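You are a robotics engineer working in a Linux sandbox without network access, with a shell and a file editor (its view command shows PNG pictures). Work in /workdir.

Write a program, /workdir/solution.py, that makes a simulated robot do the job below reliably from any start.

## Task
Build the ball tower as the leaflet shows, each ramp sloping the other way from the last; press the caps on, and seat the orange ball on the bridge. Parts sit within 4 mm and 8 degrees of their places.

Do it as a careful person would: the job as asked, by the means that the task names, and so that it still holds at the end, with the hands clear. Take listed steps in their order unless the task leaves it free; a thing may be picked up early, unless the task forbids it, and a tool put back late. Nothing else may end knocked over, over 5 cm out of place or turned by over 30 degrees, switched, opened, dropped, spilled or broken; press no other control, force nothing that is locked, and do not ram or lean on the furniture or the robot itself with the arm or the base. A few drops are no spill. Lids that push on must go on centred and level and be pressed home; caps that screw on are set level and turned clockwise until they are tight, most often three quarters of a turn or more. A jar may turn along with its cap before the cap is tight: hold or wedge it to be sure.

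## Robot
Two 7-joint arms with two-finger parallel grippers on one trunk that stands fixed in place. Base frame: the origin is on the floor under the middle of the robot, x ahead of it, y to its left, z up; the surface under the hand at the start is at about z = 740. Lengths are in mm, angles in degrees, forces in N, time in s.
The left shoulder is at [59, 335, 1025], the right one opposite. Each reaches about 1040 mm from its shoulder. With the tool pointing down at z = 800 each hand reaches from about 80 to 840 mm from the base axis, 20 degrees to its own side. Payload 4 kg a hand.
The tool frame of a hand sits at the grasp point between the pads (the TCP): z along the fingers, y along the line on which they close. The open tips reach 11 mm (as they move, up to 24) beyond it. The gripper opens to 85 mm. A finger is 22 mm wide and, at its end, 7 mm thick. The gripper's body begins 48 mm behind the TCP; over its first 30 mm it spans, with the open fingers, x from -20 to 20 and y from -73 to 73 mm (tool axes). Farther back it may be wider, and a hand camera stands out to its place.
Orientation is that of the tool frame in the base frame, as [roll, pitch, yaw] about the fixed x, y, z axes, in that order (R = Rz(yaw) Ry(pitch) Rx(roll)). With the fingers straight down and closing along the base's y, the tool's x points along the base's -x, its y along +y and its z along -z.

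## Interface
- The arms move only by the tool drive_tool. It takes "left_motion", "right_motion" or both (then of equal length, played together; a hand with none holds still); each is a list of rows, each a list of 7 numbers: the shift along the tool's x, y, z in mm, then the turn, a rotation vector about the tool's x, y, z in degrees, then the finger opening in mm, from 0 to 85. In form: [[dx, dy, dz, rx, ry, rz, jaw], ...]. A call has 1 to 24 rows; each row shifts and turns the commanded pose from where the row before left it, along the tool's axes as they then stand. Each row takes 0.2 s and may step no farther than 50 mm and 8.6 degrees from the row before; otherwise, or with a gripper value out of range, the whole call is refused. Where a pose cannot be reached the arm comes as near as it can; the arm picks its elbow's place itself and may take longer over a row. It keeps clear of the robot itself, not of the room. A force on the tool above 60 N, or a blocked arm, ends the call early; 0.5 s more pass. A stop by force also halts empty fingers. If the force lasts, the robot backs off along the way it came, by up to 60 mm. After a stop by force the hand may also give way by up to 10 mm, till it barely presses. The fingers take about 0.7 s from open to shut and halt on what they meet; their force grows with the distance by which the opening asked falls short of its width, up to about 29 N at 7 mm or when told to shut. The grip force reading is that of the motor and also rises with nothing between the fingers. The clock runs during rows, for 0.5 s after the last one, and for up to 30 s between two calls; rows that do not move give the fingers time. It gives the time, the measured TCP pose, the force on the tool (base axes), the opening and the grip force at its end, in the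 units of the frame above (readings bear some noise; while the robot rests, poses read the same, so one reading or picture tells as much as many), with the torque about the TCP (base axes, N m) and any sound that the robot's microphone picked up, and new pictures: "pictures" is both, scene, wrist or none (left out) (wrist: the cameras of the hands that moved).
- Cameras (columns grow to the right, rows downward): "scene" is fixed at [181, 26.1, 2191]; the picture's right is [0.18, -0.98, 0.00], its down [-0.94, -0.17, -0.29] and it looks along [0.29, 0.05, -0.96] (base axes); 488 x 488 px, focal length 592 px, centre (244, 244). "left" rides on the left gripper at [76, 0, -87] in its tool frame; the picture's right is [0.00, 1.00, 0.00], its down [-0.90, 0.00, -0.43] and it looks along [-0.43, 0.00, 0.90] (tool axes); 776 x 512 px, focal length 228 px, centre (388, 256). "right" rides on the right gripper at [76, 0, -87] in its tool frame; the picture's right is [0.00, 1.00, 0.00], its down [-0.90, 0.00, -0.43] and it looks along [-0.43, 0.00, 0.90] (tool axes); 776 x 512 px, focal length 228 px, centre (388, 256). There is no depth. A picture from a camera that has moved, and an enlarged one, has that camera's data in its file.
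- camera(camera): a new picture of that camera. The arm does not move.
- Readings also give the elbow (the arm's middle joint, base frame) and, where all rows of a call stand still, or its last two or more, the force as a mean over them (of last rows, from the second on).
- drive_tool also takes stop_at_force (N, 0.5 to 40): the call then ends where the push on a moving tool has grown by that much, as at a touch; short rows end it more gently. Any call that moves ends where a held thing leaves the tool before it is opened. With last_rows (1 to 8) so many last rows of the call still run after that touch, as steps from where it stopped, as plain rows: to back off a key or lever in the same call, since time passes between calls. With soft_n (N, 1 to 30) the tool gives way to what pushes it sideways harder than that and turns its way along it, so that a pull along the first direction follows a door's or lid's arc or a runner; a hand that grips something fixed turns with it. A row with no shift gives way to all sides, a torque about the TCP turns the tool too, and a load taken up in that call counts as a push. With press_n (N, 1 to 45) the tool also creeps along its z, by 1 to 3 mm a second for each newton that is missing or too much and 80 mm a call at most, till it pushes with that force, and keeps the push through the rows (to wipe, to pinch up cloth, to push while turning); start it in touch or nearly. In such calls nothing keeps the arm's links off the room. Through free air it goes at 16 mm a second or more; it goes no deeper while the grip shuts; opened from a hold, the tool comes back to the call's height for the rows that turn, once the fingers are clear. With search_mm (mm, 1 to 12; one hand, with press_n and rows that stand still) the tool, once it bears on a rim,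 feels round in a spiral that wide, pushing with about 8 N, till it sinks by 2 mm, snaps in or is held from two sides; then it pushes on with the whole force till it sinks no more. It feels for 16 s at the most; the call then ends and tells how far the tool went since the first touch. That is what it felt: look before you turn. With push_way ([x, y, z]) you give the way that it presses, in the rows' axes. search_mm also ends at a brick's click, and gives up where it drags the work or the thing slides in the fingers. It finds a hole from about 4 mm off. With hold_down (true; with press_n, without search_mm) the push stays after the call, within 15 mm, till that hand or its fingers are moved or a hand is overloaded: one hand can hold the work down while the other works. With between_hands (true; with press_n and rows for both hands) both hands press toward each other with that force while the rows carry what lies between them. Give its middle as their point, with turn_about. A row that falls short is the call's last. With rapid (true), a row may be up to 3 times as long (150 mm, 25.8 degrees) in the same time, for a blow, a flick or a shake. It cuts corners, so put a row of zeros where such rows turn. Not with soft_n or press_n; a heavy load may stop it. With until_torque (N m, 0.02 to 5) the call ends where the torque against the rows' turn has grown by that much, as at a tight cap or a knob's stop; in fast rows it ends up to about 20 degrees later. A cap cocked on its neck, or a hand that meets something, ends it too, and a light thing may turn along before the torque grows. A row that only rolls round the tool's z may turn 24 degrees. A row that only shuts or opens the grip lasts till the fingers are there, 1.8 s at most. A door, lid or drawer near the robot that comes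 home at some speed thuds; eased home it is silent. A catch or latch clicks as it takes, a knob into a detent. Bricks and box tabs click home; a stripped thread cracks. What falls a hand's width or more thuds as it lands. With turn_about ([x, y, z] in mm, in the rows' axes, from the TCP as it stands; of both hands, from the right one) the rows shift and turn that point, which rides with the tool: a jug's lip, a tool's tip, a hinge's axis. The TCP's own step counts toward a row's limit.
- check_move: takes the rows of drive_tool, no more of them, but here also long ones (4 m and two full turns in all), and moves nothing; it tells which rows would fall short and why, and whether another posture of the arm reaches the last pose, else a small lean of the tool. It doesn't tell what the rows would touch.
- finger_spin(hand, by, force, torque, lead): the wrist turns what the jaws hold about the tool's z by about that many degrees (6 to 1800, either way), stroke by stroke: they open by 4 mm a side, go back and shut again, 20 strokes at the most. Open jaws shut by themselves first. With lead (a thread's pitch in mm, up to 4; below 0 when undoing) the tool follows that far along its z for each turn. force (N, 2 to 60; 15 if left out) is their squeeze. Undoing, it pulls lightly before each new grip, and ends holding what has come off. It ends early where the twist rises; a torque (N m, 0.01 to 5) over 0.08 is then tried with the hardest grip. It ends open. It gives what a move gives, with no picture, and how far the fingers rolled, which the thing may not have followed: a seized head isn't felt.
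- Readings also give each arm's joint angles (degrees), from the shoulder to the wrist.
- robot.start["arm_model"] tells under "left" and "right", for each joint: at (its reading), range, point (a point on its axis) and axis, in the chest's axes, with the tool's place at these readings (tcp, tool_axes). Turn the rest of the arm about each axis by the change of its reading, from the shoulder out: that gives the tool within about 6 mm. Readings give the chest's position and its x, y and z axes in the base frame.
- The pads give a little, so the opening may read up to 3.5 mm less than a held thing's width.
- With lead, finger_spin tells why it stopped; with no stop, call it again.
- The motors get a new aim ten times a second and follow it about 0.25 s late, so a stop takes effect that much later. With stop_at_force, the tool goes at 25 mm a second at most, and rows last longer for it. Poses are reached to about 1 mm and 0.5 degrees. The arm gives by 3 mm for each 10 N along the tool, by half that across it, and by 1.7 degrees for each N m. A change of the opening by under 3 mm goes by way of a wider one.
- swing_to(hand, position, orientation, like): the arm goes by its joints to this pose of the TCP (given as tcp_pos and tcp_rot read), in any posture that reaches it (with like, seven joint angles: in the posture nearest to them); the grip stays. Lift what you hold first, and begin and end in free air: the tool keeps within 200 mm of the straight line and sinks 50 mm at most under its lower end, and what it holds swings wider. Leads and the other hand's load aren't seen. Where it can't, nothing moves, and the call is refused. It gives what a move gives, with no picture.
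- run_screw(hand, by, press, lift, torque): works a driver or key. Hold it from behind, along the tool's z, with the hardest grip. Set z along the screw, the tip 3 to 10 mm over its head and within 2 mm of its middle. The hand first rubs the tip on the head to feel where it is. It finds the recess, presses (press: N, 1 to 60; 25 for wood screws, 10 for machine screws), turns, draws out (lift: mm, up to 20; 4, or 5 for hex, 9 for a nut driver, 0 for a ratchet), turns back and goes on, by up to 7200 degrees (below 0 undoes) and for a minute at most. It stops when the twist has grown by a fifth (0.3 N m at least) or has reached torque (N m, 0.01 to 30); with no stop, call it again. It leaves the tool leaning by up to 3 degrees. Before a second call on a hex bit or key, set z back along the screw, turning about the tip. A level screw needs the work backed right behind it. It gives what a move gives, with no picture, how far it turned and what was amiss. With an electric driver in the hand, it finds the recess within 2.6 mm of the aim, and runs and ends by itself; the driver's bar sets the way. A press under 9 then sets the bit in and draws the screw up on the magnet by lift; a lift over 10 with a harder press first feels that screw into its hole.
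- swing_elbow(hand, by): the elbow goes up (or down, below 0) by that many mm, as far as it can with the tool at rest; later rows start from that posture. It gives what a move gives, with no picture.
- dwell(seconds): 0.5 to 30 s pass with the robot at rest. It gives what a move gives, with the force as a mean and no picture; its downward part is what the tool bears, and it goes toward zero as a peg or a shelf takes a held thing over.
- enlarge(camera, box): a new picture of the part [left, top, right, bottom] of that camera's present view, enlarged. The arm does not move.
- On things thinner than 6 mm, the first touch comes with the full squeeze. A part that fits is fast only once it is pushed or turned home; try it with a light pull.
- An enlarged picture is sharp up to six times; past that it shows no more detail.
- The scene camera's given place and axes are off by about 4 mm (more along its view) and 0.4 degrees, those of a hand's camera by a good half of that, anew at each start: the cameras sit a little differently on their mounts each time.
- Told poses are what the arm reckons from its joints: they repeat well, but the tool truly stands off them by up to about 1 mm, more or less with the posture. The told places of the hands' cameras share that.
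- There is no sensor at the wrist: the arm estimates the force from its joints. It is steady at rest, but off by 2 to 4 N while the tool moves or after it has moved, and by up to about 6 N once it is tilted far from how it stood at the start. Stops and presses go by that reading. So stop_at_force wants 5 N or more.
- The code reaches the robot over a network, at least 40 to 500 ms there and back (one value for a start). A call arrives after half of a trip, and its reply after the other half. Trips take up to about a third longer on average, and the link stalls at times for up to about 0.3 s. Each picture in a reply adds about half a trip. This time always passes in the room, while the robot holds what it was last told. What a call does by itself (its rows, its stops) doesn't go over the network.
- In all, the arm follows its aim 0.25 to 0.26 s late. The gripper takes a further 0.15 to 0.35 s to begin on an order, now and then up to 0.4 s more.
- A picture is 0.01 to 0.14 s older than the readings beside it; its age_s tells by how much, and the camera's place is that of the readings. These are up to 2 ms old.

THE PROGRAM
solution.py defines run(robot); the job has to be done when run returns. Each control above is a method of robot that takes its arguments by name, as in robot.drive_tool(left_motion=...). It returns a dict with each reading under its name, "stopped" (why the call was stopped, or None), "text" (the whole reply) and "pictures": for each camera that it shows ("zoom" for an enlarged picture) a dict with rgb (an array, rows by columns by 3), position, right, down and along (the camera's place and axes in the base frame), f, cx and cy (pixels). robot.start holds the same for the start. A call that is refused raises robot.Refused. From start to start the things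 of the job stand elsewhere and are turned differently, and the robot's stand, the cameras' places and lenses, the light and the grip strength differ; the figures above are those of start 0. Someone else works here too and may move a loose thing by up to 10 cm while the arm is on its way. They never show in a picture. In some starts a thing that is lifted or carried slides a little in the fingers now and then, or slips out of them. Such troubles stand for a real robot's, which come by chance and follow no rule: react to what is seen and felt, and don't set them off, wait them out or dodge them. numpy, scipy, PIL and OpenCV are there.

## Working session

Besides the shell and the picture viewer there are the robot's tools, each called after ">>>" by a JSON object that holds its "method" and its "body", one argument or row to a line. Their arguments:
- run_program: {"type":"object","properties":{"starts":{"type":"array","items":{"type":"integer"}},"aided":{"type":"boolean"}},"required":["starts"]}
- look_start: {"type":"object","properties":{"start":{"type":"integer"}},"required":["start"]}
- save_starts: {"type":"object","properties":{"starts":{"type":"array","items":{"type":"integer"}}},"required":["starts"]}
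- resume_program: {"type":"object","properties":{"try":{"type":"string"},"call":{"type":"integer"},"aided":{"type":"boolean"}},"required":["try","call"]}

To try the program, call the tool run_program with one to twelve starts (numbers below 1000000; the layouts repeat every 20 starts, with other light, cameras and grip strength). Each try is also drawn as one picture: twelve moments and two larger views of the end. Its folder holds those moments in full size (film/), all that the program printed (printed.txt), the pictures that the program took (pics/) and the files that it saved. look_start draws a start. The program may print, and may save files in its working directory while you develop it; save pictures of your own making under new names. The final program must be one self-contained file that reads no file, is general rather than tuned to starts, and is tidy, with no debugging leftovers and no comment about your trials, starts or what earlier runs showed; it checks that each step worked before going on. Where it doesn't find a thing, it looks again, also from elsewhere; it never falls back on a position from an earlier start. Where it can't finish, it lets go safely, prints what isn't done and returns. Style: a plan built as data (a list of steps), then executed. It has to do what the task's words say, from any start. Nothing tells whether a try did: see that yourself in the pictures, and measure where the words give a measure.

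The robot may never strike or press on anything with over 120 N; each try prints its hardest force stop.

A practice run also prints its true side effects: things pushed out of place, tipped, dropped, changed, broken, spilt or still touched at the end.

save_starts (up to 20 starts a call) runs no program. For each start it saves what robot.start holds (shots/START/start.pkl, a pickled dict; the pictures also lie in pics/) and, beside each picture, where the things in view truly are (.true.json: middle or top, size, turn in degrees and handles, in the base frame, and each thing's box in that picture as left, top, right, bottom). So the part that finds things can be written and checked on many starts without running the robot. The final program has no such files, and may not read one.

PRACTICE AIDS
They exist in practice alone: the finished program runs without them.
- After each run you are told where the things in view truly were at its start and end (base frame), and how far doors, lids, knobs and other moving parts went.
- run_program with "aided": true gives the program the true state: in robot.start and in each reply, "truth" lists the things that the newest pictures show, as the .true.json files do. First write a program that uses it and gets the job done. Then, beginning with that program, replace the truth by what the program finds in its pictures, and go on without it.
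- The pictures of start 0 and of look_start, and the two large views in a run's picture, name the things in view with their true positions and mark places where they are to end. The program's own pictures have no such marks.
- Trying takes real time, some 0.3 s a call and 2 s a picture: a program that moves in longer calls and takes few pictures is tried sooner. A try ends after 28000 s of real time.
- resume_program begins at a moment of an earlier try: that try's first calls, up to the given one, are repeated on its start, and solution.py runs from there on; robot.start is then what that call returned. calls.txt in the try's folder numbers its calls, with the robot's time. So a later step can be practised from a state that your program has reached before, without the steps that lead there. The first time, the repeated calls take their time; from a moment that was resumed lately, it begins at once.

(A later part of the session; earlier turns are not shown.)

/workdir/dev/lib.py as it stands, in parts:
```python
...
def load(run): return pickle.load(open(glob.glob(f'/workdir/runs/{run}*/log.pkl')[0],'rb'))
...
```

```bash
cd /workdir && grep -v "find \|effort" runs/018_start144/trace.txt | cut -c6-150 | sed -n '4,16p'; python3 - <<'E'
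import pickle
L=pickle.load(open('/workdir/runs/018_start144/truth.pkl','rb'))
for c,T,r in L[-26:-14:2]+L[-1:]:
    if 'right_tcp_pos' in r: print(c,r['right_tcp_pos'],r['right_tcp_rot'],r['right_joint angles'],r['left_tcp_pos'])
E
for k in 155 159 167; do echo == $k; grep -v "find \|view \[\|audit [0-9b]\|dump\|width\|seat \|held \[\|down " runs/018_start$k/trace.txt | grep -B3 -A14 TROUBLE | cut -c6-140 | uniq -w 40 | awk '/STEP [1-9]/{n++} n<3'; done; grep -h unw runs/018*/trace.txt | cut -c6-100
```

```text
c35 STEP 0 cap left [661.7 202.3] cost 1.2 [-15.   0.   0.] [-30.   0.  -0.] 37.0 37.0 
c37 pick cap [ 0.7  0.3 -0.2] match 1.00 [p1]
c41 width 20.6 
c44 held [0.1 0.2 0.  0.  0.1 0. ] 0.98 
c45 down False [ 0.4  0.6  0.6 -0.2  0.1 -0.1] [-0.2  0.   3.7] 20.6 
c49 placed [ 0.3 -0.5 -0.5 -0.   0.3  0. ] off 0.8 0.99 [p2]
c49 STEP 2 catch pad right [ 828.  -160.8] cost 10.1 [ -4.8 -45.    0. ] [-31.8 -45.    0. ] 72.0 72.0 
c52 pick catch pad [-0.2 -1.2 -0.3] match 0.99 [p3]
c56 width 56.0 
c59 held [ 1.7  0.   0.3 -0.  -0.7  0. ] 0.99 
c59 seat [-2.5  0.2 -0.2] 0.97 [p4]
c60 down False [0.  0.  0.2 0.2 0.4 0. ] [ 0.4 -0.7  4.9] 56.0 
c64 placed [ 0.2 -0.  -0.3  0.2 -0.  -0.3] off 0.5 1.00 [p5]
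57 [803.3, -160.5, 819.6] [-180.0, -44.9, -5.0] [35.6, 57.3, 29.2, 83.0, -29.4, 3.5, -4.0] [464.7, 509.1, 1110.5]
61 [506.6, 90.9, 788.4] [-179.7, -44.2, -32.5] [62.3, 61.4, -2.9, 72.2, -126.9, -65.1, 52.0] [464.7, 509.1, 1110.6]
63 [467.2, 116.0, 838.1] [-179.7, -44.2, -32.6] [65.6, 57.6, -5.2, 70.0, -129.2, -72.4, 53.7] [464.7, 509.1, 1110.6]
65 [467.3, 115.9, 837.8] [-179.7, -44.2, -32.5] [65.6, 57.7, -5.2, 70.0, -129.2, -72.4, 53.7] [464.7, 509.1, 1110.6]
67 [467.6, 115.8, 878.2] [-179.6, -44.2, -32.6] [65.8, 54.2, -4.7, 69.0, -130.8, -75.0, 57.3] [464.7, 509.1, 1110.6]
82 [466.7, 115.7, 1078.2] [-179.6, -44.2, -32.6] [65.4, 43.9, -6.8, 51.6, -132.2, -95.0, 76.7] [464.7, 509.1, 1110.6]
== 155
c36 STEP 2 catch pad right [ 851.  -332.1] cost 4.6 [ 30.8 -30.   -0. ] [-35.3 -30.    0. ] 72.0 72.0 
c39 pick catch pad [ 0.  -1.8  0.2] match 0.94 [p1]
c44   ! drive_tool stopped in row 4 (right hand): the held thing left the tool; the commanded  None e 
c44 TROUBLE the right arm stopped: stopped in row 4 (right hand): the held thing left the tool; the commanded pose is now the measured 
c61 stock 21 1 
c61 STEP 2 catch pad right [ 852.9 -332.7] cost 4.6 [ 30.6 -30.    0. ] [-35.3 -30.    0. ] 72.0 72.0 
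c63 pick catch pad [ 0.5 -2.   0.3] match 0.94 [p8]
c75 placed [ 0.3  0.5 -0.7 -0.2 -0.3 -0.1] off 1.1 0.93 [p10]
== 159
c270 STEP 11 red pillar right [ 572.8 -264.1] cost 3.1 [ 60. -15.  -0.] [ 60.3 -15.    0. ] 39.0 39.0 
c272 pick red pillar [-0.1 -0.9 -0.1] match 0.97 [p48]
c278   ! drive_tool stopped in row 15 (right hand): the held thing left the tool; the commanded thud e 
c280 TROUBLE the right arm stopped: stopped in row 15 (right hand): the held thing left the tool; the commanded pose is now the measure
c299 stock 6 16 
c299 STEP 11 red pillar left [400.4  65.6] cost 0.3 [-30.   0.   0.] [-29.7   0.    0. ] 39.0 39.0 
c302 pick red pillar [-0.7  0.  -0. ] match 0.98 [p55]
c314 placed [ 0.8  0.5 -1.3 -0.2 -0.2  0. ] off 1.6 0.99 [p57]
== 167
c210 STEP 9 blue pillar right [ 817.3 -264.8] cost 1.9 [ 15. -15.  -0.] [ 31.6 -15.   -0. ] 39.0 39.0 
c213 pick blue pillar [ 1.7 -1.2 -0.4] match 1.00 [p36]
c219   ! drive_tool stopped in row 22 (right hand): the held thing left the tool; the commanded thud e 
c221 TROUBLE the right arm stopped: stopped in row 22 (right hand): the held thing left the tool; the commanded pose is now the measure
c247 stock 10 12 
c247 STEP 9 blue pillar left [ 465.6 -143.2] cost 0.0 [-45.  -0.  -0.] [-43.4   0.   -0. ] 39.0 39.0 
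c249 pick blue pillar [ 0.4 -1.3 -0.6] match 0.99 [p43]
c261 placed [ 0.8  0.8 -1.2 -0.1 -0.2  0. ] off 1.6 0.99 [p45]
c322 unwind right [112.3 -30.4 107.2  74.9  28.8  94.5   0.1] 
c323 unwound right [-35.8  19.1 -17.8  72.4   5.8  89.4  18.9] 
```

```bash
cd /workdir && ls && wc -l src/*.py && cat mk.sh && cat src/10_math.py src/20_shape.py
```

```text
dev
mk.sh
pics
runs
shots
solution.py
src
start0
v
   91 src/10_math.py
  104 src/20_shape.py
  288 src/30_parts.py
  220 src/40_fit.py
  178 src/50_find.py
  195 src/60_arm.py
  117 src/70_plan.py
  124 src/75_grasp.py
   40 src/80_steps.py
  190 src/85_site.py
  276 src/90_build.py
 1823 total
cd /workdir; cat src/*.py dev/trace.py > solution.py
"""Builds the ball tower of the leaflet with a two-armed robot.

The hand cameras find the parts: a colour search gives rough places, and the edges of each
part's solid model are then fitted to enlarged pictures. The job is a list of steps (PLAN),
each of which fetches one part, measures it in the fingers, sets it on its seat and checks it.
Lengths are in mm and angles in degrees; a pose is a 4 x 4 matrix in the robot's base frame.
"""
import itertools
from contextlib import suppress
from dataclasses import dataclass
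from functools import cache, cached_property

import cv2
import numpy as np
from scipy import ndimage
from scipy.optimize import least_squares
from scipy.spatial import ConvexHull
from scipy.spatial.transform import Rotation

HANDS = ("left", "right")
UP = np.array([0.0, 0.0, 1.0])


# ---------------------------------------------------------------- poses

def pose(position=(0, 0, 0), rotation=None):
    matrix = np.eye(4)
    matrix[:3, 3] = position
    if rotation is not None:
        matrix[:3, :3] = rotation
    return matrix


def turn(axis, angle):
    return pose(rotation=Rotation.from_euler(axis, angle, degrees=True).as_matrix())


def shift(x=0.0, y=0.0, z=0.0):
    return pose((x, y, z))


def raised(matrix, height):
    return shift(z=height) @ matrix


def upright(x, y, z, yaw=0.0):
    return shift(x, y, z) @ turn("z", yaw)


def nudge(step):
    """The pose for a shift (three numbers) and a rotation vector (three more)."""
    return pose(step[:3], Rotation.from_rotvec(np.asarray(step[3:], float), degrees=True).as_matrix())


def step_of(matrix):
    return np.r_[matrix[:3, 3], Rotation.from_matrix(matrix[:3, :3]).as_rotvec(degrees=True)]


def inverse(matrix):
    return pose(-matrix[:3, :3].T @ matrix[:3, 3], matrix[:3, :3].T)


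def apply(matrix, points):
    return np.asarray(points, float) @ matrix[:3, :3].T + matrix[:3, 3]


def yaw_of(matrix):
    return float(np.degrees(np.arctan2(matrix[1, 0], matrix[0, 0])))


def lean_of(matrix):
    return float(np.degrees(np.arccos(np.clip(matrix[2, 2], -1, 1))))


def wrap(angle):
    return (angle + 180.0) % 360.0 - 180.0


def norm(vectors):
    return np.linalg.norm(vectors, axis=-1)


def circle(radius, count, z=0.0, centre=(0.0, 0.0), start=0.0):
    angles = np.radians(start) + np.arange(count) * 2 * np.pi / count
    return np.c_[centre[0] + radius * np.cos(angles), centre[1] + radius * np.sin(angles), np.full(count, z)]


def corners(xs, ys, zs):
    return np.array(list(itertools.product(xs, ys, zs)), float)


# ---------------------------------------------------------------- solid models

class Shape:
    """A part as convex solids, with the edges that a camera can see on it."""

    def __init__(self, spacing):
        self.spacing = spacing
        self.solids = []
        self.faces = []
        self.lathes = []
        self.balls = []
        self.points = np.zeros((0, 3))
        self.tangents = np.zeros((0, 3))

    def _edge_points(self, points, tangents):
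        self.points = np.vstack([self.points, points])
        self.tangents = np.vstack([self.tangents, tangents])

    def line(self, *path):
        path = np.array(path, float)
        for a, b in zip(path, path[1:]):
            count = int(norm(b - a) / self.spacing + 0.73) or 1
            along = (np.arange(count)[:, None] + 0.5) / count
            self._edge_points(a + along * (b - a), np.tile((b - a) / norm(b - a), (count, 1)))

    def ring(self, radius, z, centre=(0.0, 0.0)):
        count = max(int(2 * np.pi * radius / self.spacing + 0.73), 10)
        self._edge_points(circle(radius, count, z, centre), circle(1.0, count, start=90))

    def solid(self, points, edges=True):
        points = np.array(points, float)
        planes = ConvexHull(points).equations
        faces = planes[~np.tril(planes[:, :3] @ planes[:, :3].T > 0.99999, -1).any(1)]
        self.solids.append(points)
        self.faces.append(faces)
        if edges:
            on_face = np.abs(points @ faces[:, :3].T + faces[:, 3]) < 0.01
            for a, b in itertools.combinations(range(len(points)), 2):
                if (on_face[a] & on_face[b]).sum() > 1:
                    self.line(points[a], points[b])

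    def box(self, xs, ys, zs, edges=True):
        self.solid(corners(xs, ys, zs), edges)

    def plate(self, outline, ys, edges=True):
        """An outline in x and z, drawn out along y."""
        self.solid([(x, y, z) for x, z in outline for y in ys], edges)

    def lathe(self, profile, centre=(0.0, 0.0), rings=()):
        """A round body from (radius, height) pairs; rings picks the pairs that are sharp edges."""
        self.solid(np.vstack([circle(r, 16, z, centre) for r, z in profile]), edges=False)
        self.lathes.append((np.array(centre, float), np.array(profile, float)))
        for index in rings:
            self.ring(*profile[index], centre)

    def ball(self, radius, centre):
        centre = np.array(centre, float)
        levels = np.radians(np.arange(-75, 76, 30))
        self.solid(centre + np.vstack([circle(radius * np.cos(a), 10, radius * np.sin(a)) for a in levels]), False)
        self.balls.append((centre, radius))

    def _contours(self, eye):
        """Where the round bodies turn away from the eye."""
        for centre, profile in self.lathes:
            reach = max(norm(eye[:2] - centre), 1e-6)
            bearing = np.arctan2(*(eye[:2] - centre)[::-1])
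            for (r0, z0), (r1, z1) in zip(profile, profile[1:]):
                cosine = (r0 + (r0 - r1) / (z1 - z0) * (z0 - eye[2])) / reach
                if abs(cosine) >= 1:
                    continue
                count = int((z1 - z0) / self.spacing + 0.73) or 1
                along = (np.arange(count)[:, None] + 0.5) / count
                for angle in bearing + np.arccos(cosine) * np.array([-1, 1]):
                    out = np.array([np.cos(angle), np.sin(angle)])
                    a, b = np.r_[centre + r0 * out, z0], np.r_[centre + r1 * out, z1]
                    yield a + along * (b - a), np.tile((b - a) / norm(b - a), (count, 1))
        for centre, radius in self.balls:
            sight = eye - centre
            axes = Rotation.align_vectors([sight], [UP])[0].as_matrix()
            sine = radius / norm(sight)
            rim = circle(radius * np.sqrt(1 - sine ** 2), 56, radius * sine)
            yield centre + rim @ axes.T, circle(1.0, 56, start=90) @ axes.T

    def edges(self, eye):
        points, tangents = zip((self.points, self.tangents), *self._contours(eye))
        return np.vstack(points), np.vstack(tangents)

    def hides(self, points, eye):
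        """Which of the points lie behind a solid, seen from the eye."""
        hidden = np.zeros(len(points), bool)
        for faces in self.faces:
            at_point = points @ faces[:, :3].T + faces[:, 3] + 0.08
            rate = faces[:, :3] @ eye + faces[:, 3] + 0.08 - at_point
            crossing = -at_point / np.where(np.abs(rate) < 1e-9, 1e-9, rate)
            enter = np.where(rate < 0, crossing, 0).max(1).clip(0)
            leave = np.where(rate >= 0, crossing, 1).min(1).clip(max=1)
            hidden |= enter < leave
        return hidden

    @property
    def vertices(self):
        return np.vstack(self.solids)
```

```bash
cd /workdir && cat src/30_parts.py src/60_arm.py
```

```text
# ---------------------------------------------------------------- the parts of the kit

PEG_SPAN, PEG_HEIGHT = 115.0, 10.0
PEG_ROW = upright(0, 45, 20)
GUIDES = upright(-13, 4.34, 20, -32)


def add_peg(shape, x, y, z):
    shape.lathe([(5.07, z), (5.07, z + 6.5), (3, z + PEG_HEIGHT)], (x, y), rings=(0, 2))


def add_arrow(shape, tail, head, floor, barb):
    """A printed arrow that points along -x on a floor given by two (x, z) points."""
    def on_floor(x, y):
        return x, y, np.interp(x, *zip(*floor)) + 0.15

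    for edge in (-0.5, 0.5):
        shape.line(on_floor(tail, edge), on_floor(head + 2, edge))
        for side in (-1, 1):
            shape.line(on_floor(head + 1.4 * edge, 0), on_floor(head + barb[0] + 1.4 * edge, side * barb[1]))


def base_shape():
    shape = Shape(5.0)
    quarters = zip(((135, 67), (-135, 67), (-135, -67), (135, -67)), range(0, 360, 90))
    outline = np.vstack([circle(10, 16, 0, centre, start)[:5] for centre, start in quarters])
    shape.solid(np.vstack([outline, outline + 20 * UP]), edges=False)
    shape.line(*outline + 20 * UP, outline[0] + 20 * UP)
    for end in (-1, 1):
        add_peg(shape, *apply(PEG_ROW, (end * PEG_SPAN, 0, 0)))
    ridges = [(x, side * y, 90 - side * 90, half) for x, y, half in ((-56.8, 16.55, 10), (3.2, 16.55, 10), (60.4, 30, 13))
              for side in (-1, 1)] + [(-92.9, 0, 90, 6), (89.95, 0, -90, 13)]
    for x, y, yaw, half in ridges:
        wedge = [(along, across, z) for along in (-half, half) for across, z in ((-1.5, 0), (1.5, 0), (1.5, 5), (-1.5, 2))]
        shape.solid(apply(GUIDES @ upright(x, y, 0, yaw), wedge))
    return shape


def add_end_blocks(shape, heights):
    for xs, x, height in zip(((-130, -90), (90, 130)), (-PEG_SPAN, PEG_SPAN), heights):
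        shape.box(xs, (-11.5, 11.5), (0, height))
        add_peg(shape, x, 0, height)


def ramp_shape():
    shape = Shape(3.5)
    add_end_blocks(shape, (14, 28))
    top = [(-102, 14), (-66, 14), (92, 28), (102, 28)]
    for side in (-1, 1):
        ys = (11.5 * side, 14.5 * side)
        for a, b in zip(top, top[1:]):
            shape.plate([a, b, (b[0], b[1] - 14), (a[0], a[1] - 14)], ys, edges=False)
        for y, drop in ((ys[0], 0), (ys[1], 0), (ys[1], 14)):
            shape.line(*[(x, y, z - drop) for x, z in top])
        for x, z in (top[0], top[-1]):
            shape.line((x, ys[0], z), (x, ys[1], z), (x, ys[1], z - 14))
    floor = [(-66, 3), (90, 18)]
    shape.plate(floor + [(90, 15), (-66, 0)], (-11.5, 11.5))
    for tail, head in ((52, 20.7), (0, -30)):
        add_arrow(shape, tail, head, floor, (8.2, 6.3))
    return shape


def bridge_shape():
    shape = Shape(3.5)
    add_end_blocks(shape, (14, 14))
    for side in (-1, 1):
        shape.box((-102, 102), (11.5 * side, 14.5 * side), (0, 14))
    shape.box((-45, 90), (-11.5, 11.5), (11, 14), edges=False)
    shape.lathe([(12.5, 14), (12.5, 17)], (45, 0), rings=(0, 1))
    shape.ring(6.6, 17, (45, 0))
    rims = [circle(radius, 10, z, (-58, 0)) for radius, z in ((34, 32.7), (36, 30), (12.7, 15.5))]
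    for i in range(10):
        shape.solid([rim[j] for rim in rims for j in (i - 1, i)], edges=False)
    for rim in rims:
        shape.line(*rim, rim[0])
    return shape


def runout_shape():
    shape = Shape(3.0)
    for side in (-1, 1):
        shape.plate([(-61, 0), (-61, 16.8), (61, 28), (61, 0)], (11.5 * side, 14.5 * side))
    shape.box((58, 61), (-11.5, 11.5), (0, 28))
    floor = [(-61, 6), (58, 17.5)]
    shape.plate(floor + [(58, 0), (-61, 0)], (-11.5, 11.5))
    for tail, head in ((39, 8.1), (-14, -43.5)):
        add_arrow(shape, tail, head, floor, (8.6, 5.7))
    return shape


def catch_shape():
    shape = Shape(2.5)
    shape.box((-28, 28), (-28, 28), (0, 4), edges=False)
    shape.box((25, 28), (-28, 28), (0, 18), edges=False)
    for side in (-1, 1):
        shape.box((-28, 28), (25 * side, 28 * side), (0, 18), edges=False)
        shape.box((-28, -25), (11.5 * side, 28 * side), (0, 18), edges=False)
    half = [(28, 28), (-28, 28), (-28, 11.5), (-25, 11.5), (-25, 25), (25, 25)]
    outline = half + [(x, -y) for x, y in half[::-1]]
    shape.line(*[(x, y, 18) for x, y in outline + outline[:1]])
    shape.line(*[(28 * x, 28 * y, 0) for x, y in ((1, 1), (-1, 1), (-1, -1), (1, -1), (1, 1))])
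    shape.line((-28, -11.5, 4), (-28, 11.5, 4))
    for x, y in outline:
        shape.line((x, y, 4), (x, y, 18))
    for radius in (2.8, 12.2, 13.4):
        shape.ring(radius, 4.15)
    return shape


def pillar_shape(height):
    shape = Shape(1.5)
    shape.lathe([(11.43, 0), (11.46, height - 0.5), (11, height)], rings=(0, 1))
    add_peg(shape, 0, 0, height)
    return shape


def cap_shape():
    shape = Shape(1.5)
    shape.lathe([(10.5, 0), (10.5, 13)], rings=(0, 1))
    shape.ball(10.3, (0, 0, 10.2))
    return shape


def ball_shape():
    shape = Shape(1.5)
    shape.ball(9.4, (0, 0, 9.4))
    return shape


def ring_shape():
    shape = Shape(1.5)
    shape.lathe([(12.5, 0), (12.5, 3)], rings=(1,))
    shape.ring(6.6, 3)
    return shape


def leaflet_shape():
    shape = Shape(6.0)
    shape.plate([(0, 0), (140, 300), (200, 0)], (-210, 210), edges=False)
    shape.line((140, -210, 300), (0, -210, 0), (0, 210, 0), (140, 210, 300))
    return shape


def slab(xs, ys, zs, radius=0.0):
    """An upright box as its middle and half sizes, widened by a radius in x and y."""
    spans = np.array([xs, ys, zs], float)
    return np.r_[spans.mean(1), np.ptp(spans, axis=1) / 2, radius]


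def drum(x, y, zs, radius):
    return slab((x, x), (y, y), zs, radius)


def beam_bulk(heights, walls):
    ends = [(slab(xs, (-11.5, 11.5), (0, height)), drum(x, 0, (height, height + PEG_HEIGHT), 5))
            for xs, x, height in zip(((-130, -90), (90, 130)), (-PEG_SPAN, PEG_SPAN), heights)]
    return [*ends[0], *ends[1]] + [slab(xs, (-14.5, 14.5), (0, top)) for xs, top in walls]


@dataclass(eq=False)
class Kind:
    """A sort of part: how it looks, what room it takes, and where the fingers may hold it."""
    name: str
    shape: Shape
    bulk: list
    width: float = 0.0
    holds: tuple = ()    # (turn, shift that way, height of the fingertips' lowest corner), best first
    colour: str = "wood"
    twins: tuple = (0,)  # turns after which the part looks much the same
    round: bool = False
    waist: tuple = ()    # between which heights the middle of a wooden part is solid

    @cached_property
    def height(self):
        return self.shape.vertices[:, 2].max()

    @cached_property
    def middle(self):
        return (self.shape.vertices.min(0) + self.shape.vertices.max(0)) / 2

    @cached_property
    def radius(self):
        return norm(self.shape.vertices - self.middle).max()

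    @cached_property
    def skin(self):
        """Points spread over the outside of the part's bulk."""
        points = []
        for box in self.bulk:
            spans = [np.linspace(c - h, c + h, int(np.ceil(h / 6)) + 1) for c, h in zip(box[:2], box[3:5])]
            rim = circle(box[6], 8 if box[6] else 1)
            points += [corner + rim for corner in corners(*spans, (box[2] - box[5], box[2] + box[5]))]
        return np.vstack(points)


def pillar(colour, height, holds):
    bulk = [drum(0, 0, (0, height), 11.5), drum(0, 0, (height, height + PEG_HEIGHT), 5)]
    return Kind(f"{colour} pillar", pillar_shape(height), bulk, 23, holds, colour, round=True)


BASE = Kind("base", base_shape(), [slab((-135, 135), (-67, 67), (0, 20), 10)]
            + [drum(x, 45, (20, 30), 5) for x in (-PEG_SPAN, PEG_SPAN)], twins=(0, 180))
CATCH = Kind("catch pad", catch_shape(), [slab((-28, 28), (-28, 28), (0, 4))]
             + [slab(*spans, (0, 18)) for wall in ((-28, -25), (25, 28)) for spans in ((wall, (-28, 28)), ((-28, 28), wall))],
             56, ((0, 0, 7.5), (90, 19, 7.5), (90, -19, 7.5)), twins=(0, 90, 180, 270), waist=(0, 18))
RUNOUT = Kind("run-out", runout_shape(), [slab((-61, 61), (-14.5, 14.5), (0, 23)), slab((0, 61), (-14.5, 14.5), (0, 28))],
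              29, ((0, 4, 8), (0, 25, 12), (0, -20, 8), (0, 45, 14), (0, -45, 7)), twins=(0, 180), waist=(0, 22.4))
RAMP = Kind("ramp", ramp_shape(), beam_bulk((14, 28), (((-102, -45), 16), ((-45, -15), 18.5), ((-15, 15), 21),
                                                      ((15, 50), 24.5), ((50, 102), 28))),
            29, ((0, 5, 5), (0, 5, 11), (0, 30, 12), (0, -20, 7), (0, 65, 15), (0, -55, 5)), twins=(0, 180), waist=(5.9, 19.9))
BRIDGE = Kind("bridge", bridge_shape(), beam_bulk((14, 14), (((-102, 102), 14),))
              + [drum(-58, 0, (14, 33), 36), drum(45, 0, (14, 17), 12.5)],
              29, ((0, 0, 3), (0, 18, 3), (0, 45, 3)), twins=(0, 180), waist=(0, 14))
YELLOW = pillar("yellow", 38, ((0, 0, 14), (0, 0, 24)))
BLUE = pillar("blue", 30, ((0, 0, 8), (0, 0, 17)))
RED = pillar("red", 16, ((0, 0, 3),))
CAP = Kind("cap", cap_shape(), [drum(0, 0, (0, 20.5), 10.5)], 21, ((0, 0, 2.5),), "purple", round=True)
BALL = Kind("ball", ball_shape(), [drum(0, 0, (0, 18.8), 9.4)], 18.8, ((0, 0, 3.8), (0, -5, 3.8)), "orange", round=True)
RING = Kind("loose ring", ring_shape(), [drum(0, 0, (0, 3), 12.5)], round=True)
LEAFLET = Kind("leaflet", leaflet_shape(), [slab((z * 140 / 300 - 4, 220), (-214, 214), (z, z + 16)) for z in range(0, 310, 16)],
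               colour="paper")
KIT = {BRIDGE: 1, RAMP: 4, RUNOUT: 1, CATCH: 1, BLUE: 4, RED: 4, YELLOW: 2, CAP: 2, BALL: 1, RING: 1}


@dataclass(eq=False)
class Part:
    kind: Kind
    pose: np.ndarray

    @property
    def middle(self):
        return apply(self.pose, self.kind.middle)

    @property
    def skin(self):
        return apply(self.pose, self.kind.skin)

    @property
    def heading(self):
        """The level direction of a wooden part's length, or that in which a round one leans."""
        return yaw_of(self.pose @ turn("z", 90)) - 90 if self.kind.round else yaw_of(self.pose)

    @property
    def fallen(self):
        return lean_of(self.pose) > 30


# ---------------------------------------------------------------- the gripper

MOUNT = pose((76, 0, -87), Rotation.from_matrix(np.c_[(0, 1, 0), (-.9025, 0, -.4308), (-.4308, 0, .9025)]).as_matrix())


def fingertip(opening):
    """How far the fingertips reach beyond the tool's point."""
    return 11 + np.sqrt(57.15 ** 2 - (opening / 2 - 5) ** 2) - 43.1


def finger_solids(opening):
    """The fingers and the palm in the tool's frame, as the corners of convex solids."""
    y, z = opening / 2, fingertip(opening)
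    outlines = [(11, [(y, z), (y + 7.3, z), (y + 7.3, z - 38), (y, z - 38)]),
                (8, [(y + 7, z - 3), (y + 13, z - 7), (y + 17, z - 38), (y + 7, z - 38)]),
                (11, [(y + 8, z - 40), (y + 30, z - 42), (70, -62), (70, -92), (y + 8, z - 55)]),
                (20, [(y + 1, z - 38), (y + 16, z - 38), (24, -82), (3, -76)])]
    solids = [np.array([(x, side * across, along) for x in (-half, half) for across, along in outline])
              for half, outline in outlines for side in (-1, 1)]
    return solids + [np.vstack([circle(40, 12, -90), circle(40, 12, -67), corners((-32, 32), (-15, 15), (-60,))])]


@cache
def finger_skin(opening):
    """Points over the outside of the fingers, each with the room that it needs."""
    points = []
    for index, solid in enumerate(finger_solids(opening)[:8]):
        for a, b in itertools.combinations(solid, 2):
            line = np.linspace(a, b, int(norm(b - a) / (7 if index < 4 else 25)) + 2)
            points.append(np.c_[line, np.full(len(line), 0 if index < 4 else 4)])
    points = np.vstack(points)
    return points[np.unique(np.round(points / (4, 4, 6, 1)), axis=0, return_index=True)[1]]


# The palm, the cameras and the wrist as balls: x, y, z and radius.
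HAND_BALLS = np.array([(0, 0, -105, 52), (0, 0, -160, 55), (0, 0, -215, 54), (0, 0, -265, 58), (50, 0, -120, 28),
                       (85, 0, -103, 31), (-46, 0, -105, 30), (58, 25, -175, 38), (58, -25, -175, 38)], float)
WRIST = np.array([0, 0, -309.5])


# ---------------------------------------------------------------- arms

JOINT_MARGINS = (4, 6, 4, 10, 4, 4, 3)
UPPER_ARM, FOREARM = 420.8, 314.4
EASY_POSTURE = np.array([-35.0, 18, 0, 75, 0, 85, 0])


class Trouble(Exception):
    """Something went otherwise than planned; the step looks again and starts over."""


def aimed(position, yaw, tilt=0.0):
    """A tool pose with the fingers down, the camera toward yaw, and the tips swung that way by tilt."""
    return upright(*position, yaw) @ turn("x", 180) @ turn("y", tilt)


def bearing_of(tool):
    """The tool's yaw, pitch and roll, all zero with the fingers down and the camera ahead."""
    return Rotation.from_matrix(tool[:3, :3] * (1, -1, -1)).as_euler("ZYX", degrees=True)


def between(a, b, stride=45.0, long_way=False):
    """The poses that lead from a to b, one row apart; long_way turns the other way round."""
    first = bearing_of(a)
    change = wrap(bearing_of(b) - first)
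    if long_way:
        change[0] -= np.copysign(360, change[0])
    way = b[:3, 3] - a[:3, 3]
    count = int(max(norm(way) / stride, np.abs(change).sum() / 8.0)) + 1
    shares = np.arange(1, count + 1)[:, None] / count
    rotations = Rotation.from_euler("ZYX", first + shares * change, degrees=True).as_matrix() * (1, -1, -1)
    return [pose(position, rotation) for position, rotation in zip(a[:3, 3] + shares * way, rotations)]


class Arm:
    """One arm: its kinematics, its readings, and the pose that it was last told."""

    def __init__(self, robot, hand):
        self.robot, self.hand = robot, hand
        self.side = 1 if hand == "left" else -1
        model = robot.start["arm_model"][hand]
        chest = pose(robot.start["chest position"], np.transpose(robot.start["chest axes"]))
        self.rest = np.array(model["at"])
        self.limits = np.array(model["range"]) + np.outer(JOINT_MARGINS, (1, -1))
        self.pivots = apply(chest, model["point"])
        self.axes = np.array(model["axis"]) @ chest[:3, :3].T
        self.rest_tool = chest @ pose(model["tcp"], np.transpose(model["tool_axes"]))
        self.shoulder = self.pivots[1]
        self.snaps = 0
        self.read(robot.start)
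        self.aim = self.tool.copy()
        self.jaw = 85.0
        self.mount = MOUNT
        self.table_tint = table_tint(Picture(robot.start["pictures"][hand], MOUNT, self.width))
        self.first_picture = Picture(robot.start["pictures"][hand], MOUNT, self.width, self.table_tint)

    def read(self, reply):
        def value(name):
            return np.array(reply[f"{self.hand}_{name}"], float)

        self.tool = pose(value("tcp_pos"), Rotation.from_euler("xyz", value("tcp_rot"), degrees=True).as_matrix())
        self.joints = value("joint angles")
        self.force = value("contact_force")
        self.width = float(value("grip_width"))
        self.snaps += "snap" in reply["text"]

    @property
    def is_holding(self):
        return self.jaw == 0 and self.width > 6

    def chain(self, joints):
        """The tool's pose and the joints' pivots and axes at these joint angles."""
        turns = Rotation.from_rotvec(self.axes * (joints - self.rest)[:, None], degrees=True).as_matrix()
        rotation, offset = np.eye(3), np.zeros(3)
        pivots, axes = np.empty((7, 3)), np.empty((7, 3))
        for i in range(7):
            pivots[i] = rotation @ self.pivots[i] + offset
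            axes[i] = rotation @ self.axes[i]
            rotation = rotation @ turns[i]
            offset = pivots[i] - rotation @ self.pivots[i]
        return pose(offset, rotation) @ self.rest_tool, pivots, axes

    def links(self, joints):
        """Shoulder, elbow and wrist at these joint angles."""
        return self.chain(joints)[1][1::2]

    def elbow_up(self, tool):
        """Shoulder, elbow and wrist for a tool pose with the elbow at its highest, or None out of easy reach."""
        wrist = apply(tool, WRIST)
        span = norm(wrist - self.shoulder)
        if not 310 < span < 725 or wrist[0] < 200:
            return None
        way = (wrist - self.shoulder) / span
        lift = UP - way[2] * way
        along = (span ** 2 + UPPER_ARM ** 2 - FOREARM ** 2) / (2 * span)
        return np.array([self.shoulder, self.shoulder + along * way
                         + np.sqrt(UPPER_ARM ** 2 - along ** 2) * lift / norm(lift), wrist])

    def postures(self, joints, path):
        """The joint angles and the shoulder, elbow and wrist along a path, or None if it is out of reach."""
        result = []
        lowest, highest = np.minimum(self.limits[:, 0], joints - 0.5), np.maximum(self.limits[:, 1], joints + 0.5)
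        tool, pivots, axes = self.chain(joints)
        for goal in path:
            for _ in range(5):
                error = np.r_[(goal[:3, 3] - tool[:3, 3]) / 300,
                              Rotation.from_matrix(goal[:3, :3] @ tool[:3, :3].T).as_rotvec()]
                if norm(error) < 0.006:
                    break
                jacobian = np.vstack([np.cross(axes, tool[:3, 3] - pivots).T / 300, axes.T])
                joints = joints + np.degrees(
                    jacobian.T @ np.linalg.solve(jacobian @ jacobian.T + 1e-3 * np.eye(6), error))
                tool, pivots, axes = self.chain(joints)
            else:
                return None
            if np.any(joints < lowest) or np.any(joints > highest):
                return None
            result.append((joints, pivots[1::2]))
        return result

    def drive(self, path, **options):
        """Follows a path and tells why it stopped early, if it did."""
        for first in range(0, len(path), 24):
            poses = [self.aim] + path[first:first + 24]
            rows = [[*map(float, step_of(inverse(a) @ b)), self.jaw] for a, b in zip(poses, poses[1:])]
            reply = self.robot.drive_tool(**{f"{self.hand}_motion": rows}, **options)
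            self.read(reply)
            if reply["stopped"] or "out of reach" in reply["text"]:
                fine = [p for a, b in zip(poses, poses[1:]) for p in between(a, b, 0.25)]
                self.aim = min(fine, key=lambda p: norm(step_of(inverse(p) @ self.tool)))
                if norm(step_of(inverse(self.aim) @ self.tool)) > 2.0:
                    self.aim = self.tool.copy()
                return reply["stopped"] or "out of reach"
            self.aim = poses[-1]
        return None

    def move(self, path):
        """Follows a path through free air."""
        stopped = self.drive(path + path[-1:])
        if stopped:
            raise Trouble(f"the {self.hand} arm stopped: {stopped}")
        lag = step_of(inverse(self.aim) @ self.tool)
        self.aim = self.aim @ nudge(lag * (1.0 if norm(lag) > 2.5 else 0.1))

    def path_through(self, stops, stride):
        return [tool for a, b in zip([self.aim, *stops], stops) for tool in between(a, b, stride)]

    def go(self, *stops):
        self.move(self.path_through(stops, 20))

    def feel(self, *stops, force):
        """Goes slowly through some poses and tells whether something stopped the hand."""
        return self.drive(self.path_through(stops, 5), stop_at_force=force) is not None

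    def press(self, force):
        """Pushes straight down with a force for a second."""
        self.drive([self.aim] * 5, press_n=force, push_way=[float(share) for share in -self.aim[2, :3]])
        self.aim = self.tool.copy()

    def grip(self, jaw):
        self.jaw = float(min(jaw, 85))
        self.drive([self.aim])
        self.drive([self.aim] * 2)

    def raise_elbow(self):
        highest = self.elbow_up(self.tool)
        sag = 0 if highest is None else highest[1, 2] - self.links(self.joints)[1, 2]
        if sag > 15:
            self.read(self.robot.swing_elbow(hand=self.hand, by=float(sag + 10)))

    def unwind(self):
        """Brings joints that have wound far round back to the middle of their range, with the tool at rest."""
        if np.abs(self.joints - EASY_POSTURE).max() > 75:
            trace('unwind', self.hand, self.joints)
            angles = Rotation.from_matrix(self.aim[:3, :3]).as_euler("xyz", degrees=True)
            self.read(self.robot.swing_to(hand=self.hand, position=self.aim[:3, 3].tolist(), orientation=angles.tolist(),
                                          like=EASY_POSTURE.tolist()))
            self.aim = self.tool.copy()
            trace('unwound', self.hand, self.joints)

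    def box_around(self, points, margin):
        """The part of the camera's view that holds some points and a margin of pixels."""
        local = apply(inverse(self.tool @ self.mount), points)
        whole = self.first_picture
        pixels = whole.centre + whole.focal * local[:, :2] / local[:, 2:].clip(20)
        low, high = (pixels.min(0) - margin).clip(0, (700, 380)), (pixels.max(0) + margin).clip(60, (776, 400))
        size = whole.size * np.max(((high - low) / whole.size).clip(0.2, 0.8))
        corner = ((low + high - size) / 2).clip(0, whole.size - size)
        return np.r_[corner, corner + size]

    def look(self, box):
        reply = self.robot.enlarge(camera=self.hand, box=[int(round(edge)) for edge in box])
        return Picture(reply["pictures"]["zoom"], self.mount, self.width, self.table_tint)
```

```bash
cd /workdir && cat src/70_plan.py src/75_grasp.py src/80_steps.py
```

```text
# ---------------------------------------------------------------- keeping clear

class Obstacles:
    """Things to keep clear of, given as (pose, slab) pairs."""

    def __init__(self, placed):
        self.rotations = np.array([where[:3, :3] for where, _ in placed])
        self.centres = np.array([apply(where, box[:3]) for where, box in placed])
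        self.sizes = np.array([box[3:] for _, box in placed])

    def _distances(self, points, which):
        local = np.abs((points - self.centres[which, None]) @ self.rotations[which]) - self.sizes[which, None, :3]
        flat = norm(local[..., :2].clip(0)) + local[..., :2].max(-1).clip(max=0) - self.sizes[which, None, 3]
        return np.hypot(flat.clip(0), local[..., 2].clip(0)) + np.maximum(flat, local[..., 2]).clip(max=0)

    def gaps(self, *groups):
        """The gap from each obstacle to groups of balls, as far as it is under 30 mm."""
        gaps = np.full(len(self.sizes), 30.0)
        for balls in groups:
            middle = balls[:, :3].mean(0)
            reach = (norm(balls[:, :3] - middle) + balls[:, 3]).max()
            near = self._distances(middle, slice(None))[:, 0] < reach + 30
            gaps[near] = np.minimum(gaps[near], (self._distances(balls[:, :3], near) - balls[:, 3]).min(1))
        return gaps


def placed_balls(where, balls):
    return np.c_[apply(where, balls[:, :3]), balls[:, 3]]


def arm_balls(tool, links):
    """The hand and the arm behind it, as groups of balls."""
    shoulder, elbow, wrist = links
    limbs = np.vstack([np.linspace(shoulder, elbow, 7)[2:], np.linspace(elbow, wrist, 7)[1:]])
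    return placed_balls(tool, HAND_BALLS), np.c_[limbs, np.full(len(limbs), 55)]


def robot_balls(tool, links, opening, load=None):
    """Fingers, hand, arm and load (a part whose pose is in the tool's frame), as groups of balls."""
    groups = [placed_balls(tool, finger_skin(round(opening))), *arm_balls(tool, links)]
    if load:
        groups.append(np.c_[apply(tool @ load.pose, load.kind.skin), np.ones(len(load.kind.skin))])
    return groups


class Room:
    """The table with the walls and the furniture around it, and the leaflet on it."""

    def __init__(self, far, right, left):
        self.far, self.right, self.left = far, right, left
        self.middle = (left + right) / 2
        self.ground = level_grid(np.arange(210, far - 15, CELL), np.arange(right + 15, left - 15, CELL))
        self.leaflet = None

    def obstacles(self, parts, other_arm=()):
        bounds = [slab((-500, 2000), (-2000, 2000), (0, TABLE)),
                  slab((-500, 2000), (self.left - 12, 2000), (0, 2500)),
                  slab((self.far - 12, 2000), (-2000, 2000), (0, 2500)),
                  slab((620, 2000), (-2000, self.right - 10), (0, TABLE + 280)),
                  slab((-500, 2000), (-2000, self.right), (0, TABLE + 30))]
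        bounds += [drum(x, y, (z - radius, z + radius), radius + 25) for x, y, z, radius in other_arm]
        if self.leaflet:
            parts = [*parts, self.leaflet]
        else:
            bounds.append(slab((740, 1100), (self.right, self.left), (TABLE, TABLE + 330)))
        return Obstacles([(pose(), box) for box in bounds] + [(part.pose, box) for part in parts for box in part.kind.bulk])


def pulled_in(arm, tool):
    """The pose, drawn level toward the shoulder as far as the arm's reach asks."""
    way = apply(tool, WRIST) - arm.shoulder
    excess = max(1 - np.sqrt(max(700 ** 2 - way[2] ** 2, 1)) / norm(way[:2]), 0)
    return shift(*-excess * way[:2]) @ tool


def drawn_back(arm, tool):
    way = (apply(tool, WRIST) - arm.shoulder)[:2]
    return shift(*way * (min(410 / norm(way), 1) - 1)) @ tool


def route(arm, start, joints, goal, obstacles, opening, load=None, room=18.0):
    """The lowest clear path between two poses with the joint angles at its end, or None."""
    def gaps(tool, links=None):
        return obstacles.gaps(*robot_balls(tool, [apply(tool, WRIST)] * 3 if links is None else links, opening, load))

    def is_clear(tool, links=None):
        """Near the route's ends, as much room as they have will do."""
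        wanted = [at_end - 1 + 0.1 * max(norm(tool[:3, 3] - end[:3, 3]) - 60, 0) for end, at_end in ends]
        return np.all(gaps(tool, links) >= np.minimum(*wanted).clip(max=room))

    def path_through(stops, long_way=False):
        legs = list(zip(stops, stops[1:]))
        turning = np.argmax([norm(a[:3, :3] - b[:3, :3]).sum() for a, b in legs])
        return [tool for index, (a, b) in enumerate(legs) if not np.allclose(a, b)
                for tool in between(a, b, long_way=long_way and index == turning) + [b]] or stops[-1:]

    def way_up(tool, z):
        """Straight up, or first back along the fingers or toward the shoulder where that is tight."""
        ways = [[tool, first, pulled_in(arm, raised(first, max(z - first[2, 3], 0)))]
                for first in (tool, tool @ shift(z=-100), drawn_back(arm, tool))]
        return next((way for way in ways if all(map(is_clear, path_through(way)))), ways[0])

    def choices():
        yield [start, goal]
        for z in np.arange(min(max(start[2, 3], goal[2, 3]), 1180), 1190, 40):
            up, down = way_up(start, z), way_up(goal, z)[::-1]
            yield up + down
            yield up + [drawn_back(arm, up[-1]), drawn_back(arm, down[0])] + down

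    ends = [(start, gaps(start, arm.links(joints))), (goal, gaps(goal))]
    for path in (path_through(stops, long_way) for stops in choices() for long_way in (False, True)):
        postures = arm.postures(joints, path)
        if postures and all(is_clear(tool, links) for tool, (_, links) in zip(path, postures)):
            return path, postures[-1][0]
    return None


# ---------------------------------------------------------------- choosing a grasp

TILTS = (0, 15, 30, 45, -15)
LIFT = 50.0


@dataclass
class Move:
    """How an arm takes a part and how it sets it down."""
    cost: float
    arm: Arm
    part: Part
    grasp: np.ndarray  # the tool's pose in the part's frame
    width: float
    goal: np.ndarray   # the part's pose as it is let go
    opening: float
    release: float


def pinch(width, floor, tilt):
    """The tool's pose for pinching an upright line, with the fingertips' lowest corner at a height."""
    sine, cosine = np.sin(np.radians(tilt)), np.cos(np.radians(tilt))
    corner, tip = np.copysign(11, tilt), fingertip(width)
    ahead = corner * (cosine - max(1 - abs(tilt) / 45, 0)) - tip * sine
    return aimed((ahead, 0, floor + corner * sine + tip * cosine), 0, tilt)


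def upright_grasps(kind):
    """Each way to hold a standing part: its cost, the width, and the poses that differ only by a turn."""
    for (rank, (way, x, floor)), tilt in itertools.product(enumerate(kind.holds), TILTS):
        cost, tool = rank + abs(tilt) / 15 + (tilt < 0), pinch(kind.width, floor, tilt)
        if kind.round:
            yield cost, kind.width, [turn("z", yaw) @ shift(x) @ tool for yaw in range(0, 360, 15)]
        else:
            yield from ((cost, kind.width, [turn("z", way) @ upright(x, 0, 0, yaw) @ tool]) for yaw in (0, 180))


def fallen_grasps(part):
    """Like upright_grasps, for a part that lies on its side or on its head."""
    def grasp(cost, width, point, yaw, floor, tilt):
        frame = upright(*apply(part.pose, point), part.heading + yaw)
        return cost + abs(tilt) / 30 + (tilt < 0), width, [inverse(part.pose) @ frame @ pinch(width, floor, tilt)]

    kind, lying = part.kind, abs(lean_of(part.pose) - 90) < 25
    for yaw, tilt in itertools.product((0, 180), TILTS):
        if kind.round:
            yield grasp(0, kind.width, (0, 0, kind.bulk[0][2] - 2), yaw, 2.5 - kind.width / 2, tilt)
            if lying:
                yield grasp(2, kind.height, (0, 0, kind.height / 2), yaw + 90, -5, tilt)
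        elif abs(part.pose[2, 1]) > 0.7:
            yield grasp(0, np.ptp(kind.waist), (0, 0, np.mean(kind.waist)), yaw, kind.width / 2 - 10, tilt)
        else:
            yield grasp(0, kind.width, (0, 0, np.mean(kind.waist)), yaw, -2, tilt)
    for yaw, tilt in itertools.product((0, 180), (50, 40, -40) * kind.round):
        yield grasp(0, kind.width, (0, 0, 18 if lying else 8), yaw, 2.5 - kind.width / 2, tilt)


def overlook(tool, height=LIFT):
    """A pose above and behind a grasp, from which the camera sees what the fingers would hold."""
    yaw, pitch, _ = bearing_of(tool)
    return shift(*apply(turn("z", yaw), (-20 + 0.6 * min(pitch, 0), 0, height))) @ tool


def seat_view(arm, tool, kind, height):
    """A pose near a seat from which the camera sees both the part in the fingers and its seat."""
    if kind.round:
        return overlook(tool, height)
    aside = tool[:2, 1] * np.sign(tool[:3, 1] @ (arm.shoulder - tool[:3, 3]))
    return shift(*38 * aside, height) @ tool


def strain(arm, tool):
    """How awkward a pose of the tool is for an arm; infinite out of its easy reach."""
    links = arm.elbow_up(tool)
    if links is None or tool[2, 2] > -0.5:
        return np.inf
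    shoulder, elbow, wrist = links
    bend = np.degrees(np.arccos(np.clip(tool[:3, 2] @ (wrist - elbow) / FOREARM, -1, 1)))
    twist = wrap(bearing_of(tool)[0] - np.degrees(np.arctan2(*(wrist - shoulder)[1::-1])))
    excess = np.array([(norm(wrist - shoulder) - 650) / 45, (35 - bend) / 12, (bend - 92) / 10, abs(twist) / 110])
    return float(np.sum(excess.clip(0) ** 2))


def station(arm, tool, width, obstacles):
    """The cost of lowering the open fingers to a pose, and the opening that suits it."""
    if strain(arm, tool) > 6:
        return np.inf, width
    poses = [tool, raised(tool, 15), raised(tool, LIFT), overlook(tool)]
    cost = max(strain(arm, poses[0]), strain(arm, poses[2]), strain(arm, poses[3]))
    if cost > 6:
        return np.inf, width
    hand = np.min([obstacles.gaps(*arm_balls(at, arm.elbow_up(at))) for at in poses])
    if hand < 3:
        return np.inf, width
    choices = []
    for opening in np.rint(width + np.array([16, 9, 5])):
        gaps = np.min([obstacles.gaps(placed_balls(at, finger_skin(opening))) for at in poses], axis=0)
        choices.append((np.sum((6 - gaps).clip(0) ** 2) / 9 if gaps.min() > -1 else np.inf, opening))
        if np.sort(gaps)[1] > 6:
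            break
    tightness, opening = min(choices)
    return cost + tightness + (max(15 - hand, 0) / 6) ** 2, opening


def moves(arm, parts, seat, obstacles):
    """The ways for an arm to bring one of some standing parts of a kind, or one fallen part, to a seat."""
    def best_stations(tools):
        costs = [(*station(arm, tool, width, obstacles), index) for index, tool in enumerate(tools)]
        return [(cost, opening, tools[index]) for cost, opening, index in sorted(costs)[:4] if cost < np.inf]

    kind = parts[0].kind
    for cost, width, grasps in fallen_grasps(parts[0]) if parts[0].fallen else upright_grasps(kind):
        starts = [(part, *start) for part in parts for start in best_stations([part.pose @ grasp for grasp in grasps])]
        if not starts:
            continue
        drop = max(TABLE + 2 - apply(seat @ grasps[0], finger_skin(round(width + 6))[:, :3])[:, 2].min(), 0)
        ends = best_stations([upright(*seat[:3, 3] + drop * UP, yaw) @ shift(*-seat[:3, 3]) @ seat @ grasps[0]
                              for yaw in (range(0, 360, 15) if kind.round and lean_of(seat) < 30 else [0])])
        for (part, first, opening, start), (last, release, end) in itertools.product(starts, ends):
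            grasp = inverse(part.pose) @ start
            way = norm(step_of(inverse(start) @ end)[3:])
            yield Move(cost + first + last + drop + way / 200, arm, part, grasp, width, end @ inverse(grasp), opening, release)


# ---------------------------------------------------------------- the plan

@dataclass(eq=False)
class Step:
    """One part to be set on the tower, with its seat given on the base."""
    number: int  # on the leaflet
    kind: Kind
    seat: np.ndarray
    on: tuple = ()               # the steps whose parts show where the seat truly is
    swerve: tuple = (0, 0, 0)    # keeps the part off a neighbour on its way down
    hover: float = 30.0          # how high over the seat the part comes in
    plumb: float = 1.5           # how far the part is drawn toward the plumb line once it is on its peg
    press: bool = False


def leaflet_steps():
    """The leaflet's steps. Each ramp has its tall end over the low end of the one above."""
    def on_peg(end, height):
        return PEG_ROW @ shift(end * PEG_SPAN, 0, height)

    base = Step(1, BASE, pose())
    steps = [base, Step(2, CATCH, GUIDES @ shift(60.1), (base,), plumb=0),
             Step(2, RUNOUT, GUIDES @ upright(-29.95, 0, 0, 180), (base,), swerve=(1.3, 0, 0), plumb=0)]
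    beam = base
    pillars = [Step(3, YELLOW, on_peg(end, 0), (base,), hover=44, plumb=0) for end in (-1, 1)]
    for level, tall_end in enumerate((1, -1, 1, -1)):
        height = 38 + 44 * level
        beam = Step(4 + 2 * level, RAMP, PEG_ROW @ upright(0, 0, height, 90 - 90 * tall_end), (beam, *pillars))
        steps += [*pillars, beam]
        pillars = [Step(5 + 2 * level, BLUE, on_peg(-tall_end, height + 14), (beam,)),
                   Step(5 + 2 * level, RED, on_peg(tall_end, height + 28), (beam,))]
    bridge = Step(12, BRIDGE, PEG_ROW @ shift(z=214), (beam, *pillars))
    caps = [Step(13, CAP, on_peg(end, 228), (bridge,), press=True) for end in (-1, 1)]
    ball = Step(14, BALL, bridge.seat @ shift(45, 0, 14.3), (bridge,), plumb=0)
    return [*steps, *pillars, bridge, *caps, ball]


PLAN = leaflet_steps()
```

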